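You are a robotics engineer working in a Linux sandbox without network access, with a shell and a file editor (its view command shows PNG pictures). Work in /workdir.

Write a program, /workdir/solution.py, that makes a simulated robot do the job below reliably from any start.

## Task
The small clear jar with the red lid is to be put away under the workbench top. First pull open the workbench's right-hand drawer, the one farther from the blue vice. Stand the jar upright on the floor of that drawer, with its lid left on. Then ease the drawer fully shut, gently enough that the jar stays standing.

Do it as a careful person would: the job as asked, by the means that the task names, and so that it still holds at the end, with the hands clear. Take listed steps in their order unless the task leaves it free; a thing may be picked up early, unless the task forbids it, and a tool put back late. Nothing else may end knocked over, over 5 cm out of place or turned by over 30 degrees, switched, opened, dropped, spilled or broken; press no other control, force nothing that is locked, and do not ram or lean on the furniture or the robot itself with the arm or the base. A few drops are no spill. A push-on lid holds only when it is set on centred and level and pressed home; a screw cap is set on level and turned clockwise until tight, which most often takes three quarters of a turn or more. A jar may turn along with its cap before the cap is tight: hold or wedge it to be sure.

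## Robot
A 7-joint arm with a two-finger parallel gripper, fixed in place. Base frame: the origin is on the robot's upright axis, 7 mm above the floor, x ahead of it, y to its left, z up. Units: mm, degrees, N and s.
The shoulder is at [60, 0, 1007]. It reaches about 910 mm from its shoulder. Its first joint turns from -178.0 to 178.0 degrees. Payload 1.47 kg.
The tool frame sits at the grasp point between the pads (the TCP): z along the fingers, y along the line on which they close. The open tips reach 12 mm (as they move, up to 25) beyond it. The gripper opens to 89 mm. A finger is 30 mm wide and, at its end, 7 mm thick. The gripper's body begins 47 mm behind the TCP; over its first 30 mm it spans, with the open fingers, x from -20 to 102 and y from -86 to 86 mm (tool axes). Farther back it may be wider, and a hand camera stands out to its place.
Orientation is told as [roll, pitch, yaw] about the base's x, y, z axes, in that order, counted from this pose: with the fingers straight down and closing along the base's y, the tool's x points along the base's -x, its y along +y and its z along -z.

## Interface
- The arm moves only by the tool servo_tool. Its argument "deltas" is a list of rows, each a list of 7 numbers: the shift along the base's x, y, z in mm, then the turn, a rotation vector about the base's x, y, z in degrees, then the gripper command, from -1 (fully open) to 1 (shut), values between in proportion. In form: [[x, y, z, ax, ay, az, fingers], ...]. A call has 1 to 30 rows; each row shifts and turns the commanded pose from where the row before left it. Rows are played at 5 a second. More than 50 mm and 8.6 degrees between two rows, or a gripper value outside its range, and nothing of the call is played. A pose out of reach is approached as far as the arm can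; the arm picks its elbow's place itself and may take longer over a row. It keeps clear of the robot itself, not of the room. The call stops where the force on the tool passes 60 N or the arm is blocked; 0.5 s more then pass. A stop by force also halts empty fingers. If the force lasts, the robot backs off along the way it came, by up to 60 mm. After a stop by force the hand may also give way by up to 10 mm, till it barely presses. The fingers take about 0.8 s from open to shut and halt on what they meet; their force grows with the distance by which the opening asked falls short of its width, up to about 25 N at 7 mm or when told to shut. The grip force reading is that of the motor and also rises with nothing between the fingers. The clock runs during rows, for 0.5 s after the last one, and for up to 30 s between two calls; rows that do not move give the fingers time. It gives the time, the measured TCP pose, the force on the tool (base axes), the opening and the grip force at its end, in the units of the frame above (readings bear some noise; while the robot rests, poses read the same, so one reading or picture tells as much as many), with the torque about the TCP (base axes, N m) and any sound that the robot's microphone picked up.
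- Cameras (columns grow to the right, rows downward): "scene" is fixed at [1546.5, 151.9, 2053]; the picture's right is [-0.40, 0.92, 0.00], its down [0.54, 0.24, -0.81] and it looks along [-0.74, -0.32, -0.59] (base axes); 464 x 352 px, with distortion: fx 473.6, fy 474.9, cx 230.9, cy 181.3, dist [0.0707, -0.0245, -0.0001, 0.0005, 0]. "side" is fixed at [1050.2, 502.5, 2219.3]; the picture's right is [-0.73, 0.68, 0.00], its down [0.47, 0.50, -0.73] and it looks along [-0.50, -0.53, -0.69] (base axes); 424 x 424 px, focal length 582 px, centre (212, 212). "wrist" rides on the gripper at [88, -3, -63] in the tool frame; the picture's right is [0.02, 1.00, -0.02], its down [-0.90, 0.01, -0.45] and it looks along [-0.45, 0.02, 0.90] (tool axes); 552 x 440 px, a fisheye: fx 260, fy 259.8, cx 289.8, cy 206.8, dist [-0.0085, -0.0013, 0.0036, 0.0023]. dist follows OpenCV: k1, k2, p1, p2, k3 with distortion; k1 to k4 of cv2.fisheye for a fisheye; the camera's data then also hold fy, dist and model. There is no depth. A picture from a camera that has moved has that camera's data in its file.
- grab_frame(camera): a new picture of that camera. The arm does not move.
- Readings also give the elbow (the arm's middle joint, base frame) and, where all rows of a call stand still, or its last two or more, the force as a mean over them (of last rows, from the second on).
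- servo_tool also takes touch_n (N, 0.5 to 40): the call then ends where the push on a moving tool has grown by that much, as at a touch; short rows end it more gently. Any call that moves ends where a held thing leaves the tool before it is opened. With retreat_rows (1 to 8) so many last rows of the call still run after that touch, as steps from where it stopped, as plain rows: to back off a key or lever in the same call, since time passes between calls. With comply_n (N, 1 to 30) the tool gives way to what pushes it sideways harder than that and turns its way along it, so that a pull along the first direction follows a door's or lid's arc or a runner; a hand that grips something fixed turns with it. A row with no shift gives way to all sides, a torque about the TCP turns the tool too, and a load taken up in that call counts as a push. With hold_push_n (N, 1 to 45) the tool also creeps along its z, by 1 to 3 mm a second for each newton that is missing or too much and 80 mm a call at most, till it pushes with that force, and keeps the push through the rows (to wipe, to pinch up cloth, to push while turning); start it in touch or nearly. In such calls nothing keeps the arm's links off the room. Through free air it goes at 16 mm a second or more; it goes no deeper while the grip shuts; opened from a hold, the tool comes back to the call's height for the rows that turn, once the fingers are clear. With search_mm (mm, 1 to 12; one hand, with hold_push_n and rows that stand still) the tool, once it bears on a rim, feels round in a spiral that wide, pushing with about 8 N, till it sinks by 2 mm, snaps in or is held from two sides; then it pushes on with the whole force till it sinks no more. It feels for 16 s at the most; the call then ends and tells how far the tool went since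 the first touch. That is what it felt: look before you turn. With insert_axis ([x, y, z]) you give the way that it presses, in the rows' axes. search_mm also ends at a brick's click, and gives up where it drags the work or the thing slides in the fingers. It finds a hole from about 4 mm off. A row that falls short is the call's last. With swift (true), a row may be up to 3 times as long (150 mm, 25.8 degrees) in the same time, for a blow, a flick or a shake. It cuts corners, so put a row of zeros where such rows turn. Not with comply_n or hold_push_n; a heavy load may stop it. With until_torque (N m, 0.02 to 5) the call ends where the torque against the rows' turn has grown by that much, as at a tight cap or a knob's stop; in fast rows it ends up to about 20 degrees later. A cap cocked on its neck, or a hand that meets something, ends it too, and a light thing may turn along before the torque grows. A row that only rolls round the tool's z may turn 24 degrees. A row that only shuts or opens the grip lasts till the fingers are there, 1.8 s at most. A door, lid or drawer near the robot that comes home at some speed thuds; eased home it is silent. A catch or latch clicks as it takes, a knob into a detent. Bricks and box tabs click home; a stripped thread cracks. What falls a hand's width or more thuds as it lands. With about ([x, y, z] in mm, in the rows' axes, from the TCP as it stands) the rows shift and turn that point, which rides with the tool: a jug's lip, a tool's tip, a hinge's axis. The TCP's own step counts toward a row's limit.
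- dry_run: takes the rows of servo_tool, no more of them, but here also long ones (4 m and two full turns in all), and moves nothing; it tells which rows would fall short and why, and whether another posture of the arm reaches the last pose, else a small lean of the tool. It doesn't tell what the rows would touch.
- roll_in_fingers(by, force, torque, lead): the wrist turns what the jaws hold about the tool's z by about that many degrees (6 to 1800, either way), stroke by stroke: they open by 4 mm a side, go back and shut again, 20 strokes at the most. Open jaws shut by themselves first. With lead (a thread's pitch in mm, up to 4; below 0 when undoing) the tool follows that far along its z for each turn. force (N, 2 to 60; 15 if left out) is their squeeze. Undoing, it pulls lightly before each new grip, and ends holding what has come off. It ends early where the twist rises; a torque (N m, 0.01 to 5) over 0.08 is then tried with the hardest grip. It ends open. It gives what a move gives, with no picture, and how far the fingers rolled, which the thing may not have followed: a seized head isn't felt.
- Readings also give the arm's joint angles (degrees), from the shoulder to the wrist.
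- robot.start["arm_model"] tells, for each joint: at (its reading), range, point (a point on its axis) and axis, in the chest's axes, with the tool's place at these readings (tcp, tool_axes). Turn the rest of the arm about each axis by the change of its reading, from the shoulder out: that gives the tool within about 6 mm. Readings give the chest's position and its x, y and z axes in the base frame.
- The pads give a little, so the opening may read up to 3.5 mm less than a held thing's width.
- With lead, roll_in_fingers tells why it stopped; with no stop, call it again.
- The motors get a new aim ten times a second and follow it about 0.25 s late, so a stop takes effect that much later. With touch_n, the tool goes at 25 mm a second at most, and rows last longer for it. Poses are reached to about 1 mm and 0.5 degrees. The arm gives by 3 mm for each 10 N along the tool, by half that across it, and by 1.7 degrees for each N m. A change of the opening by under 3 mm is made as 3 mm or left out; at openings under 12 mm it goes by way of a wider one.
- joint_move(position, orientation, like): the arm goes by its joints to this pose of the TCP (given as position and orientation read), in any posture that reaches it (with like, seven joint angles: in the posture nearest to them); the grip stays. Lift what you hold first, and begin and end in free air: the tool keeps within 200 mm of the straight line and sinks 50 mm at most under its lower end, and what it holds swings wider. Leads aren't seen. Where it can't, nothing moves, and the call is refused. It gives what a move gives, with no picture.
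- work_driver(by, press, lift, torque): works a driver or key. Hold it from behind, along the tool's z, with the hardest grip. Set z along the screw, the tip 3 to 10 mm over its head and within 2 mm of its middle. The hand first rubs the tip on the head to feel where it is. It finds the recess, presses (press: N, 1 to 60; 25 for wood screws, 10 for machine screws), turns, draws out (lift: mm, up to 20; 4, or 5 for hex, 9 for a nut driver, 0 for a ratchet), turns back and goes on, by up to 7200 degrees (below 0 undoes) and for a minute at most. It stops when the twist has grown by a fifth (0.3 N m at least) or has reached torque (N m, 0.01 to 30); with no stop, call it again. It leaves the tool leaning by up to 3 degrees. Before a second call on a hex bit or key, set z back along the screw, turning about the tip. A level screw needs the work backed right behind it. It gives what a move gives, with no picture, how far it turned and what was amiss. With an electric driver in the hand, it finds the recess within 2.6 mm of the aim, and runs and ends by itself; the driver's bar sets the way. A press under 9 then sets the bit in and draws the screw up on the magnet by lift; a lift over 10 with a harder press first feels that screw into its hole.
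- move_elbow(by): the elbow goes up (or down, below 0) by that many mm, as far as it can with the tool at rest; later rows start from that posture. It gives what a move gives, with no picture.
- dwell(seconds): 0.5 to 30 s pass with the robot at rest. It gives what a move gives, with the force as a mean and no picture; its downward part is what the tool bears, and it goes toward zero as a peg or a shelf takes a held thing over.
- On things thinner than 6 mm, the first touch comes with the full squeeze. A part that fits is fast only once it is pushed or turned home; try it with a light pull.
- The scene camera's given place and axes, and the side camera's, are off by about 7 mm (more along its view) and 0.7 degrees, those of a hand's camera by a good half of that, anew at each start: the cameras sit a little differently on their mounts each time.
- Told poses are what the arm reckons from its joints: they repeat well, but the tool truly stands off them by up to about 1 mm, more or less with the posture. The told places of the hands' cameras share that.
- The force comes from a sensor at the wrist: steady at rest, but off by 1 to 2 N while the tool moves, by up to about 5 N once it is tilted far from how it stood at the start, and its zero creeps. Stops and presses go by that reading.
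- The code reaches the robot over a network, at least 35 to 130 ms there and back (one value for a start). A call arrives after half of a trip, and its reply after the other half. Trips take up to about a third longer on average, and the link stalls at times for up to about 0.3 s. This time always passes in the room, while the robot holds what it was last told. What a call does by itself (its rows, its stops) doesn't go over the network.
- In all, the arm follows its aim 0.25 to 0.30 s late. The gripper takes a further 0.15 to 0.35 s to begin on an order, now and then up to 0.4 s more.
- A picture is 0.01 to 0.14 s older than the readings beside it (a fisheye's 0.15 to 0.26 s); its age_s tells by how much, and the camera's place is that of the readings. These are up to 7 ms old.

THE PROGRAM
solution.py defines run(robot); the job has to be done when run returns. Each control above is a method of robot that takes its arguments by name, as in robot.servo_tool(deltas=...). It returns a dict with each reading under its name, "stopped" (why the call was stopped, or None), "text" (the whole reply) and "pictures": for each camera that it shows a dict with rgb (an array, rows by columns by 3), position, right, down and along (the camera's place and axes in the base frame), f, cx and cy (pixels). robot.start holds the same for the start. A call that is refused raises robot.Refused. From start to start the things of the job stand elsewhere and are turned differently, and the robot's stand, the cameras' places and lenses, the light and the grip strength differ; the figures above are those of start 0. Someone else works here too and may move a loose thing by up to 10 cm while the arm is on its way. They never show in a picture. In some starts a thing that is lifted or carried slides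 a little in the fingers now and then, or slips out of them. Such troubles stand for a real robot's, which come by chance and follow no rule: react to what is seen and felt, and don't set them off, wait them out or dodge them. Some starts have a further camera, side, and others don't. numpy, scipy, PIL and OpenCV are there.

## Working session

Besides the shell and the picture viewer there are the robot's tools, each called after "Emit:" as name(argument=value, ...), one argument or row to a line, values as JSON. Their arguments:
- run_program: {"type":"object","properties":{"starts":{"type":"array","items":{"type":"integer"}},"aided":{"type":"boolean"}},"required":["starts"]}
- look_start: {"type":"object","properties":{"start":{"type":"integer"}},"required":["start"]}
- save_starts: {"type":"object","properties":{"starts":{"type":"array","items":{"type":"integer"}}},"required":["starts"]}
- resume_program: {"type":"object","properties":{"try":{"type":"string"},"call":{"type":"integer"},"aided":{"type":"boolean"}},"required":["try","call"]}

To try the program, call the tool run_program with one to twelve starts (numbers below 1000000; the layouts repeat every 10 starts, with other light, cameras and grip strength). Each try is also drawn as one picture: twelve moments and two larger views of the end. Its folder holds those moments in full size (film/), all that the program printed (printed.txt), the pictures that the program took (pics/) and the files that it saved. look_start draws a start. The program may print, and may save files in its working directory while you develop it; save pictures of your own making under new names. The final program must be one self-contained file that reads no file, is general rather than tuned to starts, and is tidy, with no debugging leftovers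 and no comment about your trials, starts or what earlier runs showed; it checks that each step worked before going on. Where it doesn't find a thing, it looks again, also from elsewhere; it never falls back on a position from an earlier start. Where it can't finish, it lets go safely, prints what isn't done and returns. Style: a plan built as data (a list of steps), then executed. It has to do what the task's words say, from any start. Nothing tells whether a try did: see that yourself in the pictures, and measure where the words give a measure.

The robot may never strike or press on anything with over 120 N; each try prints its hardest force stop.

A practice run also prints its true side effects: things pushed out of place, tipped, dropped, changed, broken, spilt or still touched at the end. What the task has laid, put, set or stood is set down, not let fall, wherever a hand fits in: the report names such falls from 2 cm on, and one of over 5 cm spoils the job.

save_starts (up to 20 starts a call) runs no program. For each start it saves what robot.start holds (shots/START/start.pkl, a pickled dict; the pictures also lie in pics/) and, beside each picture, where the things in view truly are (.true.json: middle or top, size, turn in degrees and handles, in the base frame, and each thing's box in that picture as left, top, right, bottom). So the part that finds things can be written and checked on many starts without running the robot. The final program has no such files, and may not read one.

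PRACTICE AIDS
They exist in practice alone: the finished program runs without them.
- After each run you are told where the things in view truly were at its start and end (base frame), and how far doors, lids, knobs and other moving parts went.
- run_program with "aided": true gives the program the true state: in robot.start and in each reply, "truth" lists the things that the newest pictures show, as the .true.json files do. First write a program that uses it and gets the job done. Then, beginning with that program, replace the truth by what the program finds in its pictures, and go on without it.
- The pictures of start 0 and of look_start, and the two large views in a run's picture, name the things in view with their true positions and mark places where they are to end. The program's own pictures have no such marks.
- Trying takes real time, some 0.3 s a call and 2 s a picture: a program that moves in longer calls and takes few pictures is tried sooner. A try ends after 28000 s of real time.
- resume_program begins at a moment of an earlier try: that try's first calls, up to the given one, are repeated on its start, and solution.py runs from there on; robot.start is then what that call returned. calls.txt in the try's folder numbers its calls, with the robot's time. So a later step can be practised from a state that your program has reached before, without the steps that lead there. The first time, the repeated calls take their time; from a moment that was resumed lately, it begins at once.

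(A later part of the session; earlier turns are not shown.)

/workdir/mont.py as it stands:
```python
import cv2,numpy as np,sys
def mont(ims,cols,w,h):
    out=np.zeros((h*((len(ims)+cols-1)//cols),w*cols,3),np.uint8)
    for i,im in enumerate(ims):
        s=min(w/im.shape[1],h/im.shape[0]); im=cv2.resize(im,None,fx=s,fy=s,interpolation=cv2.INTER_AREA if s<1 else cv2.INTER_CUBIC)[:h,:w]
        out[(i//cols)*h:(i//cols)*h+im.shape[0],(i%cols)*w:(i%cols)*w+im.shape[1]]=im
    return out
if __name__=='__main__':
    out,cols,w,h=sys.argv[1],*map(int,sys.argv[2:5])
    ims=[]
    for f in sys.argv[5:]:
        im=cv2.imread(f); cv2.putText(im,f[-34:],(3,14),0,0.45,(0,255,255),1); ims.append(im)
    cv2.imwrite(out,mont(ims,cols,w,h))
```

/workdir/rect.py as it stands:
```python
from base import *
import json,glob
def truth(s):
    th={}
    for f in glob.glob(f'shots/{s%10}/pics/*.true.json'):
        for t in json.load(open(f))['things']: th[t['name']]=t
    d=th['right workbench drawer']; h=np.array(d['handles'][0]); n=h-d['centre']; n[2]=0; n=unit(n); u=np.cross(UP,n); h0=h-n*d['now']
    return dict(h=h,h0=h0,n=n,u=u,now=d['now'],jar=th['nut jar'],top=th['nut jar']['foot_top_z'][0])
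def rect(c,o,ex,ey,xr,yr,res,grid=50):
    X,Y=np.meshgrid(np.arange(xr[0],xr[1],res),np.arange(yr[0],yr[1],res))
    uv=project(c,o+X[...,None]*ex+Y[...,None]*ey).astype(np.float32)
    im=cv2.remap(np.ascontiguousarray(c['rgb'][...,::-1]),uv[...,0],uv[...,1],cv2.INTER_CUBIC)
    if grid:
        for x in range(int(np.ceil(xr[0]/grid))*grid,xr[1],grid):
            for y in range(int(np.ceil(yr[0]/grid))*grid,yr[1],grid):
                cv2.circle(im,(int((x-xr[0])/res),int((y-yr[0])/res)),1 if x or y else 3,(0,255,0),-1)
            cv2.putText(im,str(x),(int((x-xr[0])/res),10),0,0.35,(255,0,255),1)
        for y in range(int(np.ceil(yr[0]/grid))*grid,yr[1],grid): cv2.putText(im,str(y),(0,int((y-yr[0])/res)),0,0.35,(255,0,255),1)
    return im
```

```bash
cd /workdir && cat src/c_find.py kin.py base.py dev.py
```

```text
def handle_evidence(view, bench, middles):
    """How much a bow stands out from the furniture's level lines at each of these places."""
    guess = middles.mean(0)
    sight = guess - view.position
    sight -= bench.right * (sight @ bench.right)
    across = unit(np.cross(sight, bench.right))
    parts = np.linspace(0, len(HANDLE_BOW) - 1, 200)
    bow = np.column_stack([np.interp(parts, np.arange(len(HANDLE_BOW)), side) for side in HANDLE_BOW.T])
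    run = np.append(0, np.cumsum(np.linalg.norm(np.diff(bow, axis=0), axis=1)))
    bow = bow[np.searchsorted(run, np.linspace(0, run[-1] - 1e-6, 33))]
    rays = middles[:, None] + bow @ bench.axes[:2] - view.position
    flat = rays * (sight @ sight / (rays @ sight))[..., None] + view.position - guess
    x, y = flat @ bench.right, flat @ across
    xs, ys = np.arange(-280.0, 280.0), np.arange(y.min() - 30, y.max() + 30)
    colours, seen = view.sample(guess + xs[:, None] * bench.right + ys[:, None, None] * across)
    seen = shrink(seen, 3)
    if seen.mean() < 0.1:
        return np.zeros(len(middles))
    slopes = np.concatenate(np.gradient(blur(np.log(colours + 15.0), 1.0), axis=(0, 1)), -1)
    usual = [np.median(row[ok], 0) if ok.any() else np.zeros(6) for row, ok in zip(slopes, seen)]
    busy = np.linalg.norm(slopes - np.array(usual)[:, None], axis=-1) ** 2
    busy = blur(busy / (busy + 9 * np.median(busy[seen])) * seen, 2.0)

    def at(sideways, upward):
        return ndimage.map_coordinates(busy, [y + upward - ys[0], x + sideways - xs[0]], order=1)

    normal = unit(np.stack([-np.gradient(y, axis=1), np.gradient(x, axis=1)], -1)) * 13.0
    flanks = at(normal[..., 0], normal[..., 1]) + at(-normal[..., 0], -normal[..., 1])
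    return (at(0.0, 0.0) - 0.5 * flanks).mean(1)


def find_handle(views, bench, low, high):
    """The middle of the handle's bar, in the bench's frame, between two corners; or None."""
    for step in (3.0, 0.75):
        ticks = [np.arange(a, b + 1e-6, step) for a, b in zip(low, high)]
        places = np.stack(np.meshgrid(*ticks), -1).reshape(-1, 3)
        evidence = np.array([handle_evidence(view, bench, bench.at(*places.T)) for view in views])
        best = evidence.sum(0).argmax()
        low, high = np.maximum(places[best] - step, low), np.minimum(places[best] + step, high)
    DEBUG['ev'] = np.round(evidence[:, best] * 100)
    return places[best] if evidence[:, best].min() > 0.2 else None


def redness(rgb):
    """High from pink through red to orange, in light and shade; low on wood and on grey."""
    red, green, blue = np.moveaxis(rgb, -1, 0)
    return (red - np.maximum(green, blue) - 0.3 * np.maximum(green - blue, 0)) / (red + 15.0)


def red_outlines(view):
    """The outlines of the red patches, as pixels, leaving out what the hand hides."""
    red = redness(blur(view.rgb, 0.8))
    for threshold in (0.27, 0.35, 0.45):
        patches = cv2.morphologyEx((red > threshold).astype(np.uint8), cv2.MORPH_OPEN, np.ones((3, 3)))
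        for outline in cv2.findContours(patches, cv2.RETR_LIST, cv2.CHAIN_APPROX_NONE)[0]:
            pixels = outline[:, 0]
            clear = shrink(view.clear, 1)[pixels[:, 1], pixels[:, 0]] if len(pixels) > 60 else [False]
            if np.mean(clear) > 0.6:
                yield sharpen_outline(view, pixels.astype(np.float32))[clear]


def sharpen_outline(view, pixels):
    """Move each pixel of an outline to where the colour changes most."""
    outward = unit(pixels - pixels.mean(0) + 1e-6)
    steps = np.arange(-4.0, 4.1, 0.5)
    line = (pixels[:, None] + outward[:, None] * steps[:, None]).astype(np.float32)
    colours = cv2.remap(blur(view.rgb, 0.8), line, None, cv2.INTER_LINEAR)
    change = np.einsum("ijk,ik->ij", np.gradient(colours, axis=1), colours[:, -1] - colours[:, 0])
    weight = np.maximum(change, 1e-3).astype(float) ** 4
    return pixels + outward * (weight @ steps / weight.sum(1))[:, None]


def lid_misfit(view, pixels, top, radius):
    """How far each pixel's ray passes outside an upright lid."""
    upper = (view.on_level(pixels, top[2] - 1.0) - top)[:, :2]
    along = (view.on_level(pixels, top[2] - LID_HEIGHT * radius) - top)[:, :2] - upper
    part = np.clip(-(upper * along).sum(1) / ((along ** 2).sum(1) + 1e-9), 0, 1)
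    return np.linalg.norm(upper + along * part[:, None], axis=1) - radius


def find_jar(view, floor, radii=JAR_RADII):
    """The jar, standing upright at the height floor, from its lid's outline; or None."""
    best, least = None, 0.04
    for pixels in red_outlines(view):
        spread = view.on_level(pixels, floor + JAR_HEIGHT * np.mean(radii))[:, :2]
        if not radii[0] < np.ptp(spread, axis=0).max() < 4 * radii[1]:
            continue

        def misfit(lid):
            return lid_misfit(view, pixels, np.append(lid[:2], floor + JAR_HEIGHT * lid[2]), lid[2])

        fit = least_squares(misfit, [*spread.mean(0), np.mean(radii)], loss="cauchy", f_scale=0.7)
        x, y, radius = fit.x
        error = np.percentile(np.abs(fit.fun), 75) / abs(radius)
        DEBUG.setdefault('fits', []).append((round(x), round(y), round(float(radius), 1), round(float(error), 3)))
        if radii[0] < radius < radii[1] and error < least:
            best, least = Jar(np.array([x, y, floor + JAR_HEIGHT * radius]), radius), error
    DEBUG['err'] = least
    return best

class Kin:
    def __init__(s,m):
        s.at=np.array(m['at']); s.pt=np.array(m['point'])+[0,0,1007]; s.ax=np.array([unit(a) for a in m['axis']]); s.tcp=np.array(m['tcp'])+[0,0,1007]; s.R=np.array(m['tool_axes']).T; s.rng=np.array(m['range'])
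    def fk(s,q):
        Rs=Rot.from_rotvec(s.ax*np.radians(q-s.at)[:,None]).as_matrix()
        R=np.eye(3); t=np.zeros(3); P=[];A=[]
        for i in range(7):
            P.append(R@s.pt[i]+t); A.append(R@s.ax[i])
            t=t+R@(s.pt[i]-Rs[i]@s.pt[i]); R=R@Rs[i]
        return R@s.tcp+t,R@s.R,np.array(P),np.array(A)
    def jac(s,q):
        p,R,P,A=s.fk(q); return p,R,np.vstack([np.cross(A,p-P).T/1000,A.T])
    def ik(s,q,p,R,it=30,W=np.ones(7)):
        q=np.array(q,float)
        for _ in range(it):
            p0,R0_,J=s.jac(q); e=np.r_[(p-p0)/1000,Rot.from_matrix(R@R0_.T).as_rotvec()]
            if np.linalg.norm(e)<1e-4: break
            dq=W*(J.T@np.linalg.solve((J*W)@J.T+1e-5*np.eye(6),e)); q+=np.degrees(dq)*min(1,0.3/np.abs(dq).max())
        return q,np.linalg.norm(e)
import numpy as np, cv2, pickle, time
from scipy.spatial.transform import Rotation as Rot
UP=np.array([0,0,1.]); R0=np.diag([-1.,1,-1]); SH=np.array([60.,0,1007])
def unit(v): v=np.asarray(v,float); return v/np.linalg.norm(v)
def axes(o): return Rot.from_euler('xyz',o,degrees=True).as_matrix()@R0
def aim(head,tilt,roll=0):
    """fingers tilted from straight down toward heading; roll 0: camera on the outer/upper side"""
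    h=unit([head[0],head[1],0]); t=np.radians(tilt)
    z=h*np.sin(t)-UP*np.cos(t); x=h*np.cos(t)+UP*np.sin(t)
    return np.column_stack([x,np.cross(z,x),z])@Rot.from_euler('z',roll,degrees=True).as_matrix()
def project(c,P):
    P=np.asarray(P,float); d=P-c['position']
    x,y,z=d@c['right'],d@c['down'],d@c['along']
    k=c.get('dist'); fy=c.get('fy',c['f'])
    if c.get('model')=='fisheye':
        r=np.hypot(x,y)+1e-9; t=np.arctan2(r,z); t2=t*t
        s=t*(1+t2*(k[0]+t2*(k[1]+t2*(k[2]+t2*k[3]))))/r; a,b=x*s,y*s
    else:
        z=np.maximum(z,1e-3); a,b=x/z,y/z
        if k is not None:
            r2=a*a+b*b; s=1+r2*(k[0]+r2*(k[1]+r2*k[4]))
            a,b=a*s+2*k[2]*a*b+k[3]*(r2+2*a*a),b*s+k[2]*(r2+2*b*b)+2*k[3]*a*b
    return np.stack([c['cx']+c['f']*a,c['cy']+fy*b],-1)
class Arm:
    def __init__(s,robot): s.r=robot; s.last=robot.start; s.g=-1; s.log=[]
    @property
    def p(s): return np.array(s.last['position'],float)
    @property
    def R(s): return axes(s.last['orientation'])
    def show(s,tag):
        l=s.last; print(tag,'t',l['t'],l['position'],l['orientation'],'F',l['force'],'M',l['moment'],'op',l['opening'],l['finger_force'],'J',l['joint angles'],'el',l['elbow'][2],l['stopped'] or '',l.get('sound',''))
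    def rows(s,p,R,step=40,turn=8):
        dp=np.asarray(p,float)-s.p; dr=Rot.from_matrix(R@s.R.T).as_rotvec(degrees=True)
        n=int(max(1,np.ceil(np.linalg.norm(dp)/step),np.ceil(np.linalg.norm(dr)/turn)))
        return [[*map(float,dp/n),*map(float,dr/n),float(s.g)]]*n
    def move(s,p,R=None,step=40,turn=8,tag='move',**kw):
        R=s.R if R is None else R
        rows=s.rows(p,R,step,turn)
        for i in range(0,len(rows),30):
            s.last=s.r.servo_tool(deltas=rows[i:i+30],**kw); s.show(tag)
            if s.last['stopped']: print(s.last['text']); return False
        return True
    def grip(s,mm,n=2):
        s.g=float(np.clip(1-2*mm/89,-1,1)); s.last=s.r.servo_tool(deltas=[[0,0,0,0,0,0,s.g]]*n); s.show('grip')
    def jmove(s,p,R,like):
        o=Rot.from_matrix(R@R0).as_euler('xyz',degrees=True)
        s.last=s.r.joint_move(position=[float(v) for v in p],orientation=[float(v) for v in o],like=[float(v) for v in like]); s.show('jmove')
    def snap(s,tag,cam='wrist'):
        r=s.r.grab_frame(camera=cam); c=dict(r['pictures'][cam]); c['rgb']=np.array(c['rgb'])
        c.update(tag=tag,truth=r.get('truth'),tcp=s.p,R=s.R,opening=s.last['opening']); s.log.append(c); return c
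    def save(s): pickle.dump(s.log,open('log.pkl','wb'))
import pickle,glob,json,time,sys
DEBUG={}
for f in sorted(glob.glob('src/[a-y]_*.py')): exec(compile(open(f).read(),f,'exec'))
np.set_printoptions(suppress=True,precision=1,linewidth=200)
import rect
from mont import mont
SH=np.array([60.,0,1007])
def load(d):
    L=pickle.load(open(d+'/log.pkl','rb'))
    V={c['tag']:View(c,Pose(c['tcp'],c['R']),c['opening']) for c in L if c.get('model')=='fisheye'}
    s=int(d.split('start')[1]); T=rect.truth(s)
    T['bench']=Bench(level(T['h0']+T['n']*13+T['u']*460)+UP*T['top'],T['n'])
    return s,V,T
def berr(b,T):
    if b is None: return None
    B=T['bench']; m=b.local(B.at(-460,0))
    return 'ang %.2f out %.1f z %.1f'%(np.degrees(np.arcsin(b.out@B.right)),-m[1],-m[2])
RUNS=[f'runs/004_start{s}' for s in (1,2,3,4,5,8,9,10,13,18)]
```

```bash
cd /workdir && cat runs/004_start2/solution.py; cat t2.py t3.py lm.py pr.sh rect.py
```

```text
import numpy as np, cv2, pickle, time
from scipy.spatial.transform import Rotation as Rot
UP=np.array([0,0,1.]); R0=np.diag([-1.,1,-1]); SH=np.array([60.,0,1007])
def unit(v): v=np.asarray(v,float); return v/np.linalg.norm(v)
def axes(o): return Rot.from_euler('xyz',o,degrees=True).as_matrix()@R0
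def aim(head,tilt,roll=0):
    """fingers tilted from straight down toward heading; roll 0: camera on the outer/upper side"""
    h=unit([head[0],head[1],0]); t=np.radians(tilt)
    z=h*np.sin(t)-UP*np.cos(t); x=h*np.cos(t)+UP*np.sin(t)
    return np.column_stack([x,np.cross(z,x),z])@Rot.from_euler('z',roll,degrees=True).as_matrix()
def project(c,P):
    P=np.asarray(P,float); d=P-c['position']
    x,y,z=d@c['right'],d@c['down'],d@c['along']
    k=c.get('dist'); fy=c.get('fy',c['f'])
    if c.get('model')=='fisheye':
        r=np.hypot(x,y)+1e-9; t=np.arctan2(r,z); t2=t*t
        s=t*(1+t2*(k[0]+t2*(k[1]+t2*(k[2]+t2*k[3]))))/r; a,b=x*s,y*s
    else:
        z=np.maximum(z,1e-3); a,b=x/z,y/z
        if k is not None:
            r2=a*a+b*b; s=1+r2*(k[0]+r2*(k[1]+r2*k[4]))
            a,b=a*s+2*k[2]*a*b+k[3]*(r2+2*a*a),b*s+k[2]*(r2+2*b*b)+2*k[3]*a*b
    return np.stack([c['cx']+c['f']*a,c['cy']+fy*b],-1)
class Arm:
    def __init__(s,robot): s.r=robot; s.last=robot.start; s.g=-1; s.log=[]
    @property
    def p(s): return np.array(s.last['position'],float)
    @property
    def R(s): return axes(s.last['orientation'])
    def show(s,tag):
        l=s.last; print(tag,'t',l['t'],l['position'],l['orientation'],'F',l['force'],'M',l['moment'],'op',l['opening'],l['finger_force'],'J',l['joint angles'],'el',l['elbow'][2],l['stopped'] or '',l.get('sound',''))
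    def rows(s,p,R,step=40,turn=8):
        dp=np.asarray(p,float)-s.p; dr=Rot.from_matrix(R@s.R.T).as_rotvec(degrees=True)
        n=int(max(1,np.ceil(np.linalg.norm(dp)/step),np.ceil(np.linalg.norm(dr)/turn)))
        return [[*map(float,dp/n),*map(float,dr/n),float(s.g)]]*n
    def move(s,p,R=None,step=40,turn=8,tag='move',**kw):
        R=s.R if R is None else R
        rows=s.rows(p,R,step,turn)
        for i in range(0,len(rows),30):
            s.last=s.r.servo_tool(deltas=rows[i:i+30],**kw); s.show(tag)
            if s.last['stopped']: print(s.last['text']); return False
        return True
    def grip(s,mm,n=2):
        s.g=float(np.clip(1-2*mm/89,-1,1)); s.last=s.r.servo_tool(deltas=[[0,0,0,0,0,0,s.g]]*n); s.show('grip')
    def jmove(s,p,R,like):
        o=Rot.from_matrix(R@R0).as_euler('xyz',degrees=True)
        s.last=s.r.joint_move(position=[float(v) for v in p],orientation=[float(v) for v in o],like=[float(v) for v in like]); s.show('jmove')
    def snap(s,tag,cam='wrist'):
        r=s.r.grab_frame(camera=cam); c=dict(r['pictures'][cam]); c['rgb']=np.array(c['rgb'])
        c.update(tag=tag,truth=r.get('truth'),tcp=s.p,R=s.R,opening=s.last['opening']); s.log.append(c); return c
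    def save(s): pickle.dump(s.log,open('log.pkl','wb'))
def tilt_at(X): return float(np.interp(X,[10,90,200],[78,50,30]))
def jar_tilt(p):
    d=p-SH; r=np.hypot(d[0],d[1])
    for t in range(26,70,2):
        s,c=np.sin(np.radians(t)),np.cos(np.radians(t))
        if np.hypot(r-255*s-76*c,d[2]+255*c-76*s)<622: break
    return t
def path(a,poses,tag,**kw):
    rows=[[*map(float,q[0]-p[0]),*map(float,Rot.from_matrix(q[1]@p[1].T).as_rotvec(degrees=True)),a.g] for p,q in zip(poses,poses[1:])]
    for i in range(0,len(rows),10):
        a.last=a.r.servo_tool(deltas=rows[i:i+10],**kw); a.show(tag)
        if a.last['stopped']: print(a.last['text']); break
def run(robot):
    a=Arm(robot); th={t['name']:t for t in robot.start['truth']}
    d=th['right workbench drawer']; h=np.array(d['handles'][0]); n=h-d['centre']; n[2]=0; n=unit(n); u=np.cross(UP,n); h=h-3*n; h0=h-n*d['now']
    X=d['now']
    roll=-90
    def hp(X,back=0):
        R=aim(-n,tilt_at(X),roll); return h0+n*X-R[:,2]*(10+back),R
    def jar(tag):
        c=a.snap(tag)
        for t in c['truth']:
            if t['name']=='nut jar': th['nut jar']=t
        t=th['nut jar']; print('JAR',tag,t['centre'],t['tilt']); return np.array([*t['centre'][:2],t['foot_top_z'][1]-30])
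    try:
        head=unit((a.p-SH)*[1,1,0])
        a.move(SH+head*430+UP*140,aim(head,45)); a.snap('survey')
        a.move(h0+n*60+UP*350-u*60,aim(-n,32)); a.snap('e1')
        a.move(h0+n*60+UP*350+u*160,aim(-n,32)); a.snap('e2')
        a.move(h0+n*20+UP*300,aim(-n,20,roll)); a.snap('e3')
        a.move(h0+n*210+UP*220,aim(-n,40,roll)); a.snap('h0')
        a.move(h+n*120+UP*70,aim(-n,50,roll)); a.snap('h1')
        a.grip(32,1)
        a.move(*hp(X,45)); a.snap('h2')
        a.move(*hp(X),step=10,touch_n=8)
        a.grip(0,1)
        path(a,[hp(x) for x in np.linspace(X,280,31)],'pull')
        a.grip(32,1)
        a.move(*hp(280,35))
        a.move(h0+n*260+UP*200,aim(-n,25,roll)); a.g=-1
        a.move(h0+n*170+UP*230,aim(-n,35,0)); c=a.snap('d1')
        for t in c['truth']:
            q=np.array(t['centre'])-h0; print('THING',t['name'],'u %.0f n %.0f z %.0f'%(q@u,q@n,q[2]),t.get('size'),t.get('foot_top_z'),t.get('now'))
        a.move(h0+n*60+UP*330,aim(-n,40)); g=jar('j0')
        tl=jar_tilt(g); R=aim(g-SH,tl); print('tilt',tl)
        a.move(g-R[:,2]*110+UP*30,R); g=jar('j1'); tl=jar_tilt(g); R=aim(g-SH,tl)
        for i in range(3):
            a.move(g-R[:,2]*80,R); g2=jar('j2')
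            if np.linalg.norm(g2-g)<3: break
            g=g2; tl=jar_tilt(g); R=aim(g-SH,tl)
        a.move(g-R[:,2]*8,R,step=10,touch_n=6); jar('j3')
        a.grip(0,1)
        a.move(a.p+UP*40,R,step=15); jar('j5')
        R=aim(-n,tl)
        q=h0+n*92-u*30; q[2]=g[2]+40
        a.move(q-R[:,2]*8,R,step=20); jar('p1')
        a.move(a.p-UP*160,R,step=15)
        a.move(a.p-UP*50,R,step=3,touch_n=4); jar('p2'); print('floor rel bench',a.p[2]+R[2,2]*8-g[2])
        a.grip(89,1); a.move(a.p-R[:,2]*70,step=15); jar('p3')
        a.move(h0+n*170+UP*230,aim(-n,35,0)); jar('p4')
        a.move(h0+n*260+UP*200,aim(-n,25,roll))
        a.grip(32,1)
        a.move(*hp(280,35)); a.snap('c0')
        a.move(*hp(280),step=10,touch_n=8); a.grip(0,1)
        path(a,[hp(x) for x in np.linspace(280,10,41)],'push')
        path(a,[hp(x) for x in np.linspace(10,-10,11)],'home',touch_n=15)
        a.grip(32,1); a.move(*hp(0,60)); a.snap('c2')
    finally: a.save(); print(' '*3000)
from dev import *
cal={}
for d in RUNS:
    s,V,T=load(d); t=time.time()
    b=find_edge([V['survey']],860,SH); print(s,'survey',berr(b,T),end=' | ')
    b=find_edge([V['e2']],860,SH); print(berr(b,T),end=' | ')
    b=refine_edge([V['e2']],b); e=find_right_end(V['e2'],b); b=Bench(b.at(e,0),b.out); print('end',T['bench'].local(b.origin)[0].round(), find_right_end(V['e1'],b))
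    vs=[V[k] for k in('e1','e2','e3','survey','h0')]
    m,b=calibrate(vs,b,np.zeros(6),24)
    m,b=calibrate(vs,b,m,6)
    b=refine_edge([V['e2'],V['e1']],b)
    print('    ',m[:3],np.round(m[3:]*100),berr(b,T),DEBUG,round(time.time()-t,1)); cal[d]=(m,b.origin,b.out)
pickle.dump(cal,open('cal.pkl','wb'))
ims=[]
for d in RUNS[:4]:
    s,V,T=load(d)
    for k in('e2','h2','j5'): ims.append((V[k].rgb[...,::-1]*0.8+~V[k].clear[...,None]*np.array([0,50,0])).astype(np.uint8))
cv2.imwrite('m1.png',mont(ims,6,300,240))
from dev import *
cal=pickle.load(open('cal.pkl','rb'))
for d in RUNS:
    s,V,T=load(d); t=time.time(); m,o,n=cal[d]; b=Bench(o,n)
    for v in V.values(): v.remount(m)
    h=b.local(T['h']-3*T['n'])
    out=[]
    for ks in (['h0'],['survey']):
        g=find_handle([V[k] for k in ks],b,[-520,-30,-102],[-400,200,-102]); out.append((None if g is None else g-h,DEBUG['ev']))
    for ks in (['h0','h1'],['h1','h2'],['h0','h1','h2']):
        g=find_handle([V[k] for k in ks],b,h-[16,20,14],h+[15,20,15]); out.append((None if g is None else g-h,DEBUG['ev']))
    find_handle([V['h0']],b,[-820,-30,-102],[-620,200,-102]); 
    print(s,h,*[f'{a} {e} |' for a,e in out],DEBUG['ev'],round(time.time()-t,1))
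for d in RUNS:
    s,V,T=load(d); t=time.time(); m,o,n=cal[d]; b=Bench(o,n)
    for v in V.values(): v.remount(m)
    j=np.array([*T['jar']['centre'][:2],T['jar']['foot_top_z'][1]+3.3]); print(s,T['jar']['size'][0]/2,end=' ')
    for k in('survey','e1','j0','j1','j2','j3'):
        J=find_jar(V[k],b.origin[2]); print(k,None if J is None else f"{J.top-j} {J.radius:.1f} {DEBUG['err']*1000:.0f}",end=' | ')
    for k in('p3','p4'):
        J=find_jar(V[k],b.origin[2]-153); print(k,None if J is None else f"{J.radius:.1f} {DEBUG['err']*1000:.0f}",end=' | ')
    print(round(time.time()-t,1))
ims=[]
for d in RUNS[1:4]:
    s,V,T=load(d); m,o,n=cal[d]; b=Bench(o,n); v=V['d1']; v.remount(m)
    for z in (-153,-44):
        im=v.sample(b.at(np.arange(-860,-60,1.),np.arange(-50,280,1.)[:,None],z))[0][...,::-1]
        im=(255*(im/255)**0.7).astype(np.uint8).copy()
        for y in range(0,280,20): cv2.putText(im,'-%d'%y,(400,y+50+4),0,0.35,(0,255,0),1)
        for x in range(-800,-60,100): cv2.putText(im,'|%d'%x,(x+860,150),0,0.35,(0,255,0),1)
        ims.append(im)
cv2.imwrite('m1.png',mont(ims,2,800,330))
import sys,pickle,cv2,numpy as np
from mont import mont
out,cols,w=sys.argv[1],int(sys.argv[2]),int(sys.argv[3]); tags=sys.argv[4].split(','); ims=[]
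for d in sys.argv[5:]:
    for c in pickle.load(open(d+'/log.pkl','rb')):
        if tags==['all'] or c['tag'] in tags:
            im=c['rgb'][...,::-1].copy(); cv2.putText(im,d[5:]+' '+c['tag'],(3,16),0,0.6,(0,255,255),1); ims.append(im)
cv2.imwrite(out,mont(ims,cols,w,w*440//552))
grep -vE '^(t:|position:|orientation:|force:|moment:|opening:|finger_force:|joint angles:|elbow:|joints allow|chest )' $1/printed.txt | cut -c1-${2:-210}
from base import *
import json,glob
def truth(s):
    th={}
    for f in glob.glob(f'shots/{s%10}/pics/*.true.json'):
        for t in json.load(open(f))['things']: th[t['name']]=t
    d=th['right workbench drawer']; h=np.array(d['handles'][0]); n=h-d['centre']; n[2]=0; n=unit(n); u=np.cross(UP,n); h0=h-n*d['now']
    return dict(h=h,h0=h0,n=n,u=u,now=d['now'],jar=th['nut jar'],top=th['nut jar']['foot_top_z'][0])
def rect(c,o,ex,ey,xr,yr,res,grid=50):
    X,Y=np.meshgrid(np.arange(xr[0],xr[1],res),np.arange(yr[0],yr[1],res))
    uv=project(c,o+X[...,None]*ex+Y[...,None]*ey).astype(np.float32)
    im=cv2.remap(np.ascontiguousarray(c['rgb'][...,::-1]),uv[...,0],uv[...,1],cv2.INTER_CUBIC)
    if grid:
        for x in range(int(np.ceil(xr[0]/grid))*grid,xr[1],grid):
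            for y in range(int(np.ceil(yr[0]/grid))*grid,yr[1],grid):
                cv2.circle(im,(int((x-xr[0])/res),int((y-yr[0])/res)),1 if x or y else 3,(0,255,0),-1)
            cv2.putText(im,str(x),(int((x-xr[0])/res),10),0,0.35,(255,0,255),1)
        for y in range(int(np.ceil(yr[0]/grid))*grid,yr[1],grid): cv2.putText(im,str(y),(0,int((y-yr[0])/res)),0,0.35,(255,0,255),1)
    return im
```

```bash
cd /workdir && python3 lm.py m1.png 4 460 d1 runs/004_start{1,2,3,4,5,8,9,10,13,18} && python3 lm.py m2.png 5 380 all runs/004_start2 && ls runs/004_start2 runs/004_start2/film && sh pr.sh runs/004_start2 | head -70
```

```text
runs/004_start2:
calls.txt
film
film.png
log.pkl
pics
printed.txt
solution.py

runs/004_start2/film:
00_0s.png
01_5s.png
02_17s.png
03_22s.png
04_34s.png
05_40s.png
06_54s.png
07_60s.png
08_72s.png
09_79s.png
10_89s.png
11_92s.png
move t 5.0 [488.4, 41.1, 1148.0] [-0.2, 45.1, -174.6] F [-1.3, 0.6, -0.5] M [-0.05, -0.19, -0.06] op 88.9 0.1 J [15.2, -40.7, -8.1, 142.2, -11.3, 33.3, 8.3] el 1263.0  
move t 7.8 [487.5, 413.1, 1114.8] [0.2, 31.8, -141.0] F [-0.4, 0.2, -0.4] M [0.0, -0.08, -0.03] op 88.9 0.0 J [32.7, -0.6, 12.2, 105.8, -4.6, 43.2, 8.4] el 1300.0  
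move t 10.5 [625.6, 242.6, 1115.1] [-0.1, 32.1, -141.5] F [-0.2, 0.2, -0.1] M [-0.01, -0.04, -0.02] op 88.9 0.0 J [20.0, 4.1, 0.6, 99.9, 13.3, 46.0, -24.7] el 1295.0  
move t 14.3 [558.3, 390.3, 1064.4] [20.0, 0.2, -51.3] F [0.0, 0.1, -0.1] M [0.0, -0.02, -0.01] op 88.9 0.0 J [27.2, 15.2, 12.6, 88.9, -3.8, 56.2, -88.3] el 1275.9  
move t 16.9 [408.7, 272.7, 985.9] [40.0, -0.4, -51.3] F [-0.5, 0.0, -0.3] M [0.03, -0.08, -0.02] op 88.9 0.1 J [33.9, -26.5, 5.6, 157.3, 9.2, 9.2, -97.6] el 1293.1  
move t 18.8 [477.5, 329.6, 834.2] [49.9, 0.1, -51.2] F [-0.6, 0.1, -0.6] M [0.03, -0.11, -0.04] op 88.9 0.1 J [55.6, 23.4, -20.7, 147.7, -10.9, -40.6, -76.9] el 1257.1  
grip t 20.4 [478.1, 328.6, 834.0] [49.9, 0.1, -51.2] F [-0.7, -0.1, -0.6] M [0.04, -0.13, -0.03] op 32.0 0.1 J [55.4, 23.4, -20.7, 147.7, -11.1, -40.7, -76.9] el 1256.0  
move t 21.9 [529.9, 370.5, 777.3] [77.9, 0.2, -51.1] F [-1.0, -0.7, -1.4] M [0.15, -0.19, 0.01] op 32.0 0.0 J [52.0, 63.1, -15.5, 121.7, 2.8, -80.8, -75.6] el 1094.1  
move t 24.4 [564.6, 398.3, 767.0] [78.1, 0.0, -51.3] F [-1.3, -0.9, -1.3] M [0.15, -0.2, 0.01] op 32.0 0.1 J [51.1, 67.1, -15.3, 111.2, 3.3, -74.5, -75.7] el 1074.1  
grip t 25.8 [565.1, 398.0, 767.0] [78.1, 0.2, -51.4] F [-0.8, -0.7, -1.4] M [0.22, -0.1, 0.0] op 11.3 27.7 J [51.0, 67.1, -15.3, 111.1, 3.2, -74.5, -75.5] el 1074.2  
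pull t 28.4 [492.9, 340.6, 770.9] [49.8, 0.1, -51.5] F [-2.0, -0.3, -2.5] M [0.25, -0.1, -0.11] op 12.1 28.2 J [53.4, 38.4, -18.1, 139.8, -9.4, -47.5, -74.7] el 1206.0  
pull t 30.9 [421.6, 283.5, 773.6] [32.5, -0.1, -51.5] F [-2.0, 0.1, -0.3] M [0.21, 0.03, -0.24] op 12.1 28.2 J [53.0, 18.9, -19.0, 153.8, -16.4, -25.4, -74.9] el 1268.1  
pull t 33.5 [349.6, 225.4, 773.9] [30.1, -0.2, -51.6] F [-1.3, -0.6, -0.3] M [0.09, -0.09, -0.13] op 12.1 27.7 J [59.6, 8.7, -24.1, 170.7, -8.7, -29.1, -83.0] el 1289.0  
grip t 34.9 [350.2, 225.9, 773.1] [30.2, -0.2, -51.3] F [-0.3, 0.0, -0.4] M [0.02, -0.06, 0.0] op 31.6 0.1 J [59.0, 9.1, -24.0, 170.5, -9.7, -29.4, -82.7] el 1288.9  
move t 35.7 [336.4, 214.5, 805.1] [30.1, 0.2, -51.3] F [0.0, -0.3, 0.0] M [0.03, -0.03, 0.01] op 31.6 0.1 J [62.4, -6.2, -23.0, 175.3, 6.9, -19.9, -96.9] el 1304.1  
move t 37.2 [369.9, 240.6, 964.7] [25.1, -0.1, -51.0] F [0.0, 0.3, -0.2] M [-0.03, -0.02, -0.01] op 31.6 0.0 J [23.3, -32.3, 15.0, 155.2, 16.0, 31.9, -103.0] el 1282.1  
move t 40.4 [439.3, 297.9, 994.1] [-0.6, 34.8, -141.9] F [-0.5, 0.0, -0.2] M [0.01, -0.08, -0.03] op 88.5 0.0 J [3.2, -21.2, 36.0, 143.9, 32.4, 21.0, -24.2] el 1295.9  
move t 42.0 [526.2, 366.1, 1095.7] [0.3, 39.7, -140.9] F [-0.6, 0.3, -0.5] M [-0.01, -0.11, -0.06] op 88.5 0.0 J [-8.6, -5.8, 45.6, 117.4, 9.5, 27.1, -7.6] el 1301.9  
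JAR j0 [590.0, 458.0, 907.0] 0
tilt 26
move t 43.3 [553.2, 426.6, 1045.4] [0.2, 26.2, -139.0] F [0.0, 0.3, -0.5] M [-0.02, -0.03, 0.0] op 88.5 0.1 J [1.9, 20.2, 45.7, 94.3, -21.2, 46.2, 12.8] el 1268.9  
JAR j1 [590.0, 458.0, 907.0] 0
move t 44.4 [562.9, 435.7, 989.0] [-0.4, 26.3, -139.1] F [0.0, 0.1, 0.0] M [0.01, -0.01, 0.01] op 88.5 0.1 J [5.0, 25.4, 42.2, 96.6, -25.8, 39.5, 15.9] el 1254.9  
JAR j2 [590.0, 458.0, 907.0] 0
move t 47.9 [588.0, 455.4, 924.1] [0.1, 25.9, -139.4] F [-0.3, 0.1, -0.3] M [0.0, -0.06, -0.01] op 88.5 0.1 J [10.8, 35.8, 37.2, 91.5, -34.4, 36.1, 21.1] el 1220.0  
JAR j3 [590.0, 458.0, 907.0] 0
grip t 49.9 [588.0, 455.3, 924.4] [0.1, 25.9, -139.4] F [-0.1, 0.1, -0.2] M [0.0, -0.04, -0.01] op 62.8 27.1 J [10.7, 35.8, 37.2, 91.5, -34.4, 36.1, 21.1] el 1220.0  
move t 51.8 [588.0, 454.3, 963.0] [0.1, 25.9, -139.0] F [-0.2, -0.4, -1.1] M [0.07, -0.07, 0.01] op 62.8 27.4 J [9.6, 33.4, 39.4, 89.1, -31.2, 40.6, 18.1] el 1229.1  
JAR j5 [590.0, 458.0, 907.0] 0
move t 54.0 [478.6, 367.6, 964.6] [0.0, 26.1, -141.1] F [-0.5, 0.2, -0.8] M [-0.02, -0.08, -0.03] op 62.8 27.8 J [-9.3, 2.6, 51.0, 125.5, -6.6, 26.9, 7.4] el 1298.0  
JAR p1 [590.0, 458.0, 907.0] 0
move t 57.0 [477.8, 367.8, 805.5] [-0.1, 26.1, -141.5] F [-0.1, 0.1, -0.7] M [0.0, -0.03, -0.01] op 62.0 25.4 J [13.4, 23.9, 23.0, 127.0, -54.0, 7.9, 46.2] el 1255.0  
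move t 60.2 [479.0, 367.9, 771.5] [0.0, 26.1, -141.5] F [-0.6, 0.0, 0.4] M [-0.04, -0.07, -0.02] op 62.0 25.2 J [21.3, 28.5, 13.4, 124.5, -62.9, 3.7, 55.2] el 1240.0 stopped in row 13: the force on the tool cha
stopped in row 13: the force on the tool changed by as much as was asked; the commanded pose now lies on the row's line, as far along as the tool got
JAR p2 [590.0, 458.0, 907.0] 0
floor rel bench -152.69035237039338
grip t 61.7 [479.0, 367.9, 771.5] [0.0, 26.0, -141.5] F [-0.4, 0.2, -0.2] M [-0.01, -0.07, -0.02] op 88.9 0.0 J [21.3, 28.5, 13.4, 124.5, -62.9, 3.7, 55.2] el 1240.0  
move t 64.0 [455.1, 349.6, 835.7] [0.0, 26.1, -141.6] F [-0.1, -0.1, -0.3] M [0.03, -0.04, 0.0] op 88.9 0.0 J [6.2, 15.2, 30.6, 134.7, -44.4, 8.3, 38.5] el 1277.9  
JAR p3 [590.0, 458.0, 907.0] 0
move t 65.7 [439.1, 297.1, 994.7] [0.4, 34.6, -140.7] F [-0.3, 0.1, -0.4] M [0.02, -0.08, -0.02] op 88.9 0.1 J [0.9, -21.9, 38.2, 143.7, 33.6, 21.8, -25.8] el 1294.0  
JAR p4 [590.0, 458.0, 907.0] 0
move t 68.8 [369.4, 241.2, 964.2] [24.9, 0.0, -51.3] F [-0.2, 0.1, -0.4] M [0.01, -0.05, -0.01] op 88.9 0.1 J [22.6, -32.3, 15.8, 155.1, 16.6, 32.1, -103.1] el 1282.0  
grip t 70.4 [369.6, 241.4, 964.5] [24.9, 0.1, -51.3] F [-0.2, 0.2, -0.3] M [-0.01, -0.06, -0.02] op 32.0 0.0 J [22.5, -32.3, 15.8, 155.0, 16.6, 32.2, -103.0] el 1281.8  
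move t 72.0 [336.7, 213.9, 803.9] [30.0, -0.3, -51.3] F [-0.4, 0.1, -0.6] M [0.02, -0.09, -0.02] op 32.0 0.0 J [72.1, -6.2, -30.6, 175.1, 13.1, -20.3, -101.4] el 1303.1  
move t 74.0 [350.4, 225.5, 774.1] [30.2, 0.2, -51.3] F [0.2, 0.4, -0.6] M [-0.01, -0.03, -0.01] op 32.0 0.0 J [68.6, 9.9, -35.6, 170.2, -16.0, -29.5, -77.6] el 1288.1  
grip t 75.3 [349.8, 225.4, 774.1] [30.2, 0.3, -51.4] F [0.9, 0.5, 0.5] M [-0.05, -0.15, -0.12] op 12.1 28.5 J [68.7, 9.8, -35.6, 170.4, -15.7, -29.6, -77.6] el 1289.0  
push t 78.7 [402.0, 267.5, 774.1] [30.2, 0.3, -51.4] F [-1.4, 4.1, -0.6] M [-0.01, -0.2, -0.23] op 12.1 27.6 J [60.2, 16.1, -28.6, 157.1, -25.3, -23.9, -67.9] el 1276.3  
push t 81.3 [452.7, 308.4, 772.7] [39.8, 0.2, -51.5] F [-3.4, 1.8, -0.6] M [-0.01, 0.01, -0.1] op 12.1 27.4 J [60.3, 28.7, -27.3, 148.1, -19.7, -36.4, -67.5] el 1242.1  
push t 84.0 [503.8, 349.1, 770.7] [54.2, 0.5, -51.3] F [-3.8, 1.2, -1.2] M [0.1, -0.07, -0.1] op 11.7 28.1 J [59.4, 44.6, -25.3, 136.6, -10.8, -53.9, -67.7] el 1182.0  
push t 86.5 [556.9, 391.2, 767.3] [78.2, 0.4, -51.1] F [-2.5, 2.0, -1.8] M [0.18, -0.15, -0.04] op 11.3 27.8 J [56.4, 68.2, -21.5, 113.5, 4.5, -76.0, -69.2] el 1069.9  
home t 89.0 [564.0, 397.0, 767.3] [78.2, 0.4, -51.1] F [-4.1, -0.7, -1.6] M [0.23, -0.16, 0.11] op 11.3 27.9 J [56.1, 68.7, -21.6, 111.5, 4.3, -74.6, -69.2] el 1068.1 stopped in row 10: the force on the tool ch
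heard: click
stopped in row 10: the force on the tool changed by as much as was asked; the commanded pose now lies on the row's line, as far along as the tool got
grip t 90.4 [564.8, 396.5, 767.5] [78.2, 0.4, -51.1] F [-1.2, -0.8, -1.8] M [0.19, -0.26, 0.01] op 32.0 0.0 J [56.0, 68.6, -21.6, 111.5, 4.2, -74.6, -69.2] el 1068.0  
move t 91.5 [519.0, 361.6, 779.4] [77.9, 0.0, -51.1] F [-1.4, -0.8, -1.7] M [0.18, -0.25, -0.02] op 32.0 0.2 J [58.1, 64.0, -21.6, 124.8, 4.7, -82.6, -69.7] el 1092.1  
                                                                                                                                                                                                                  
```

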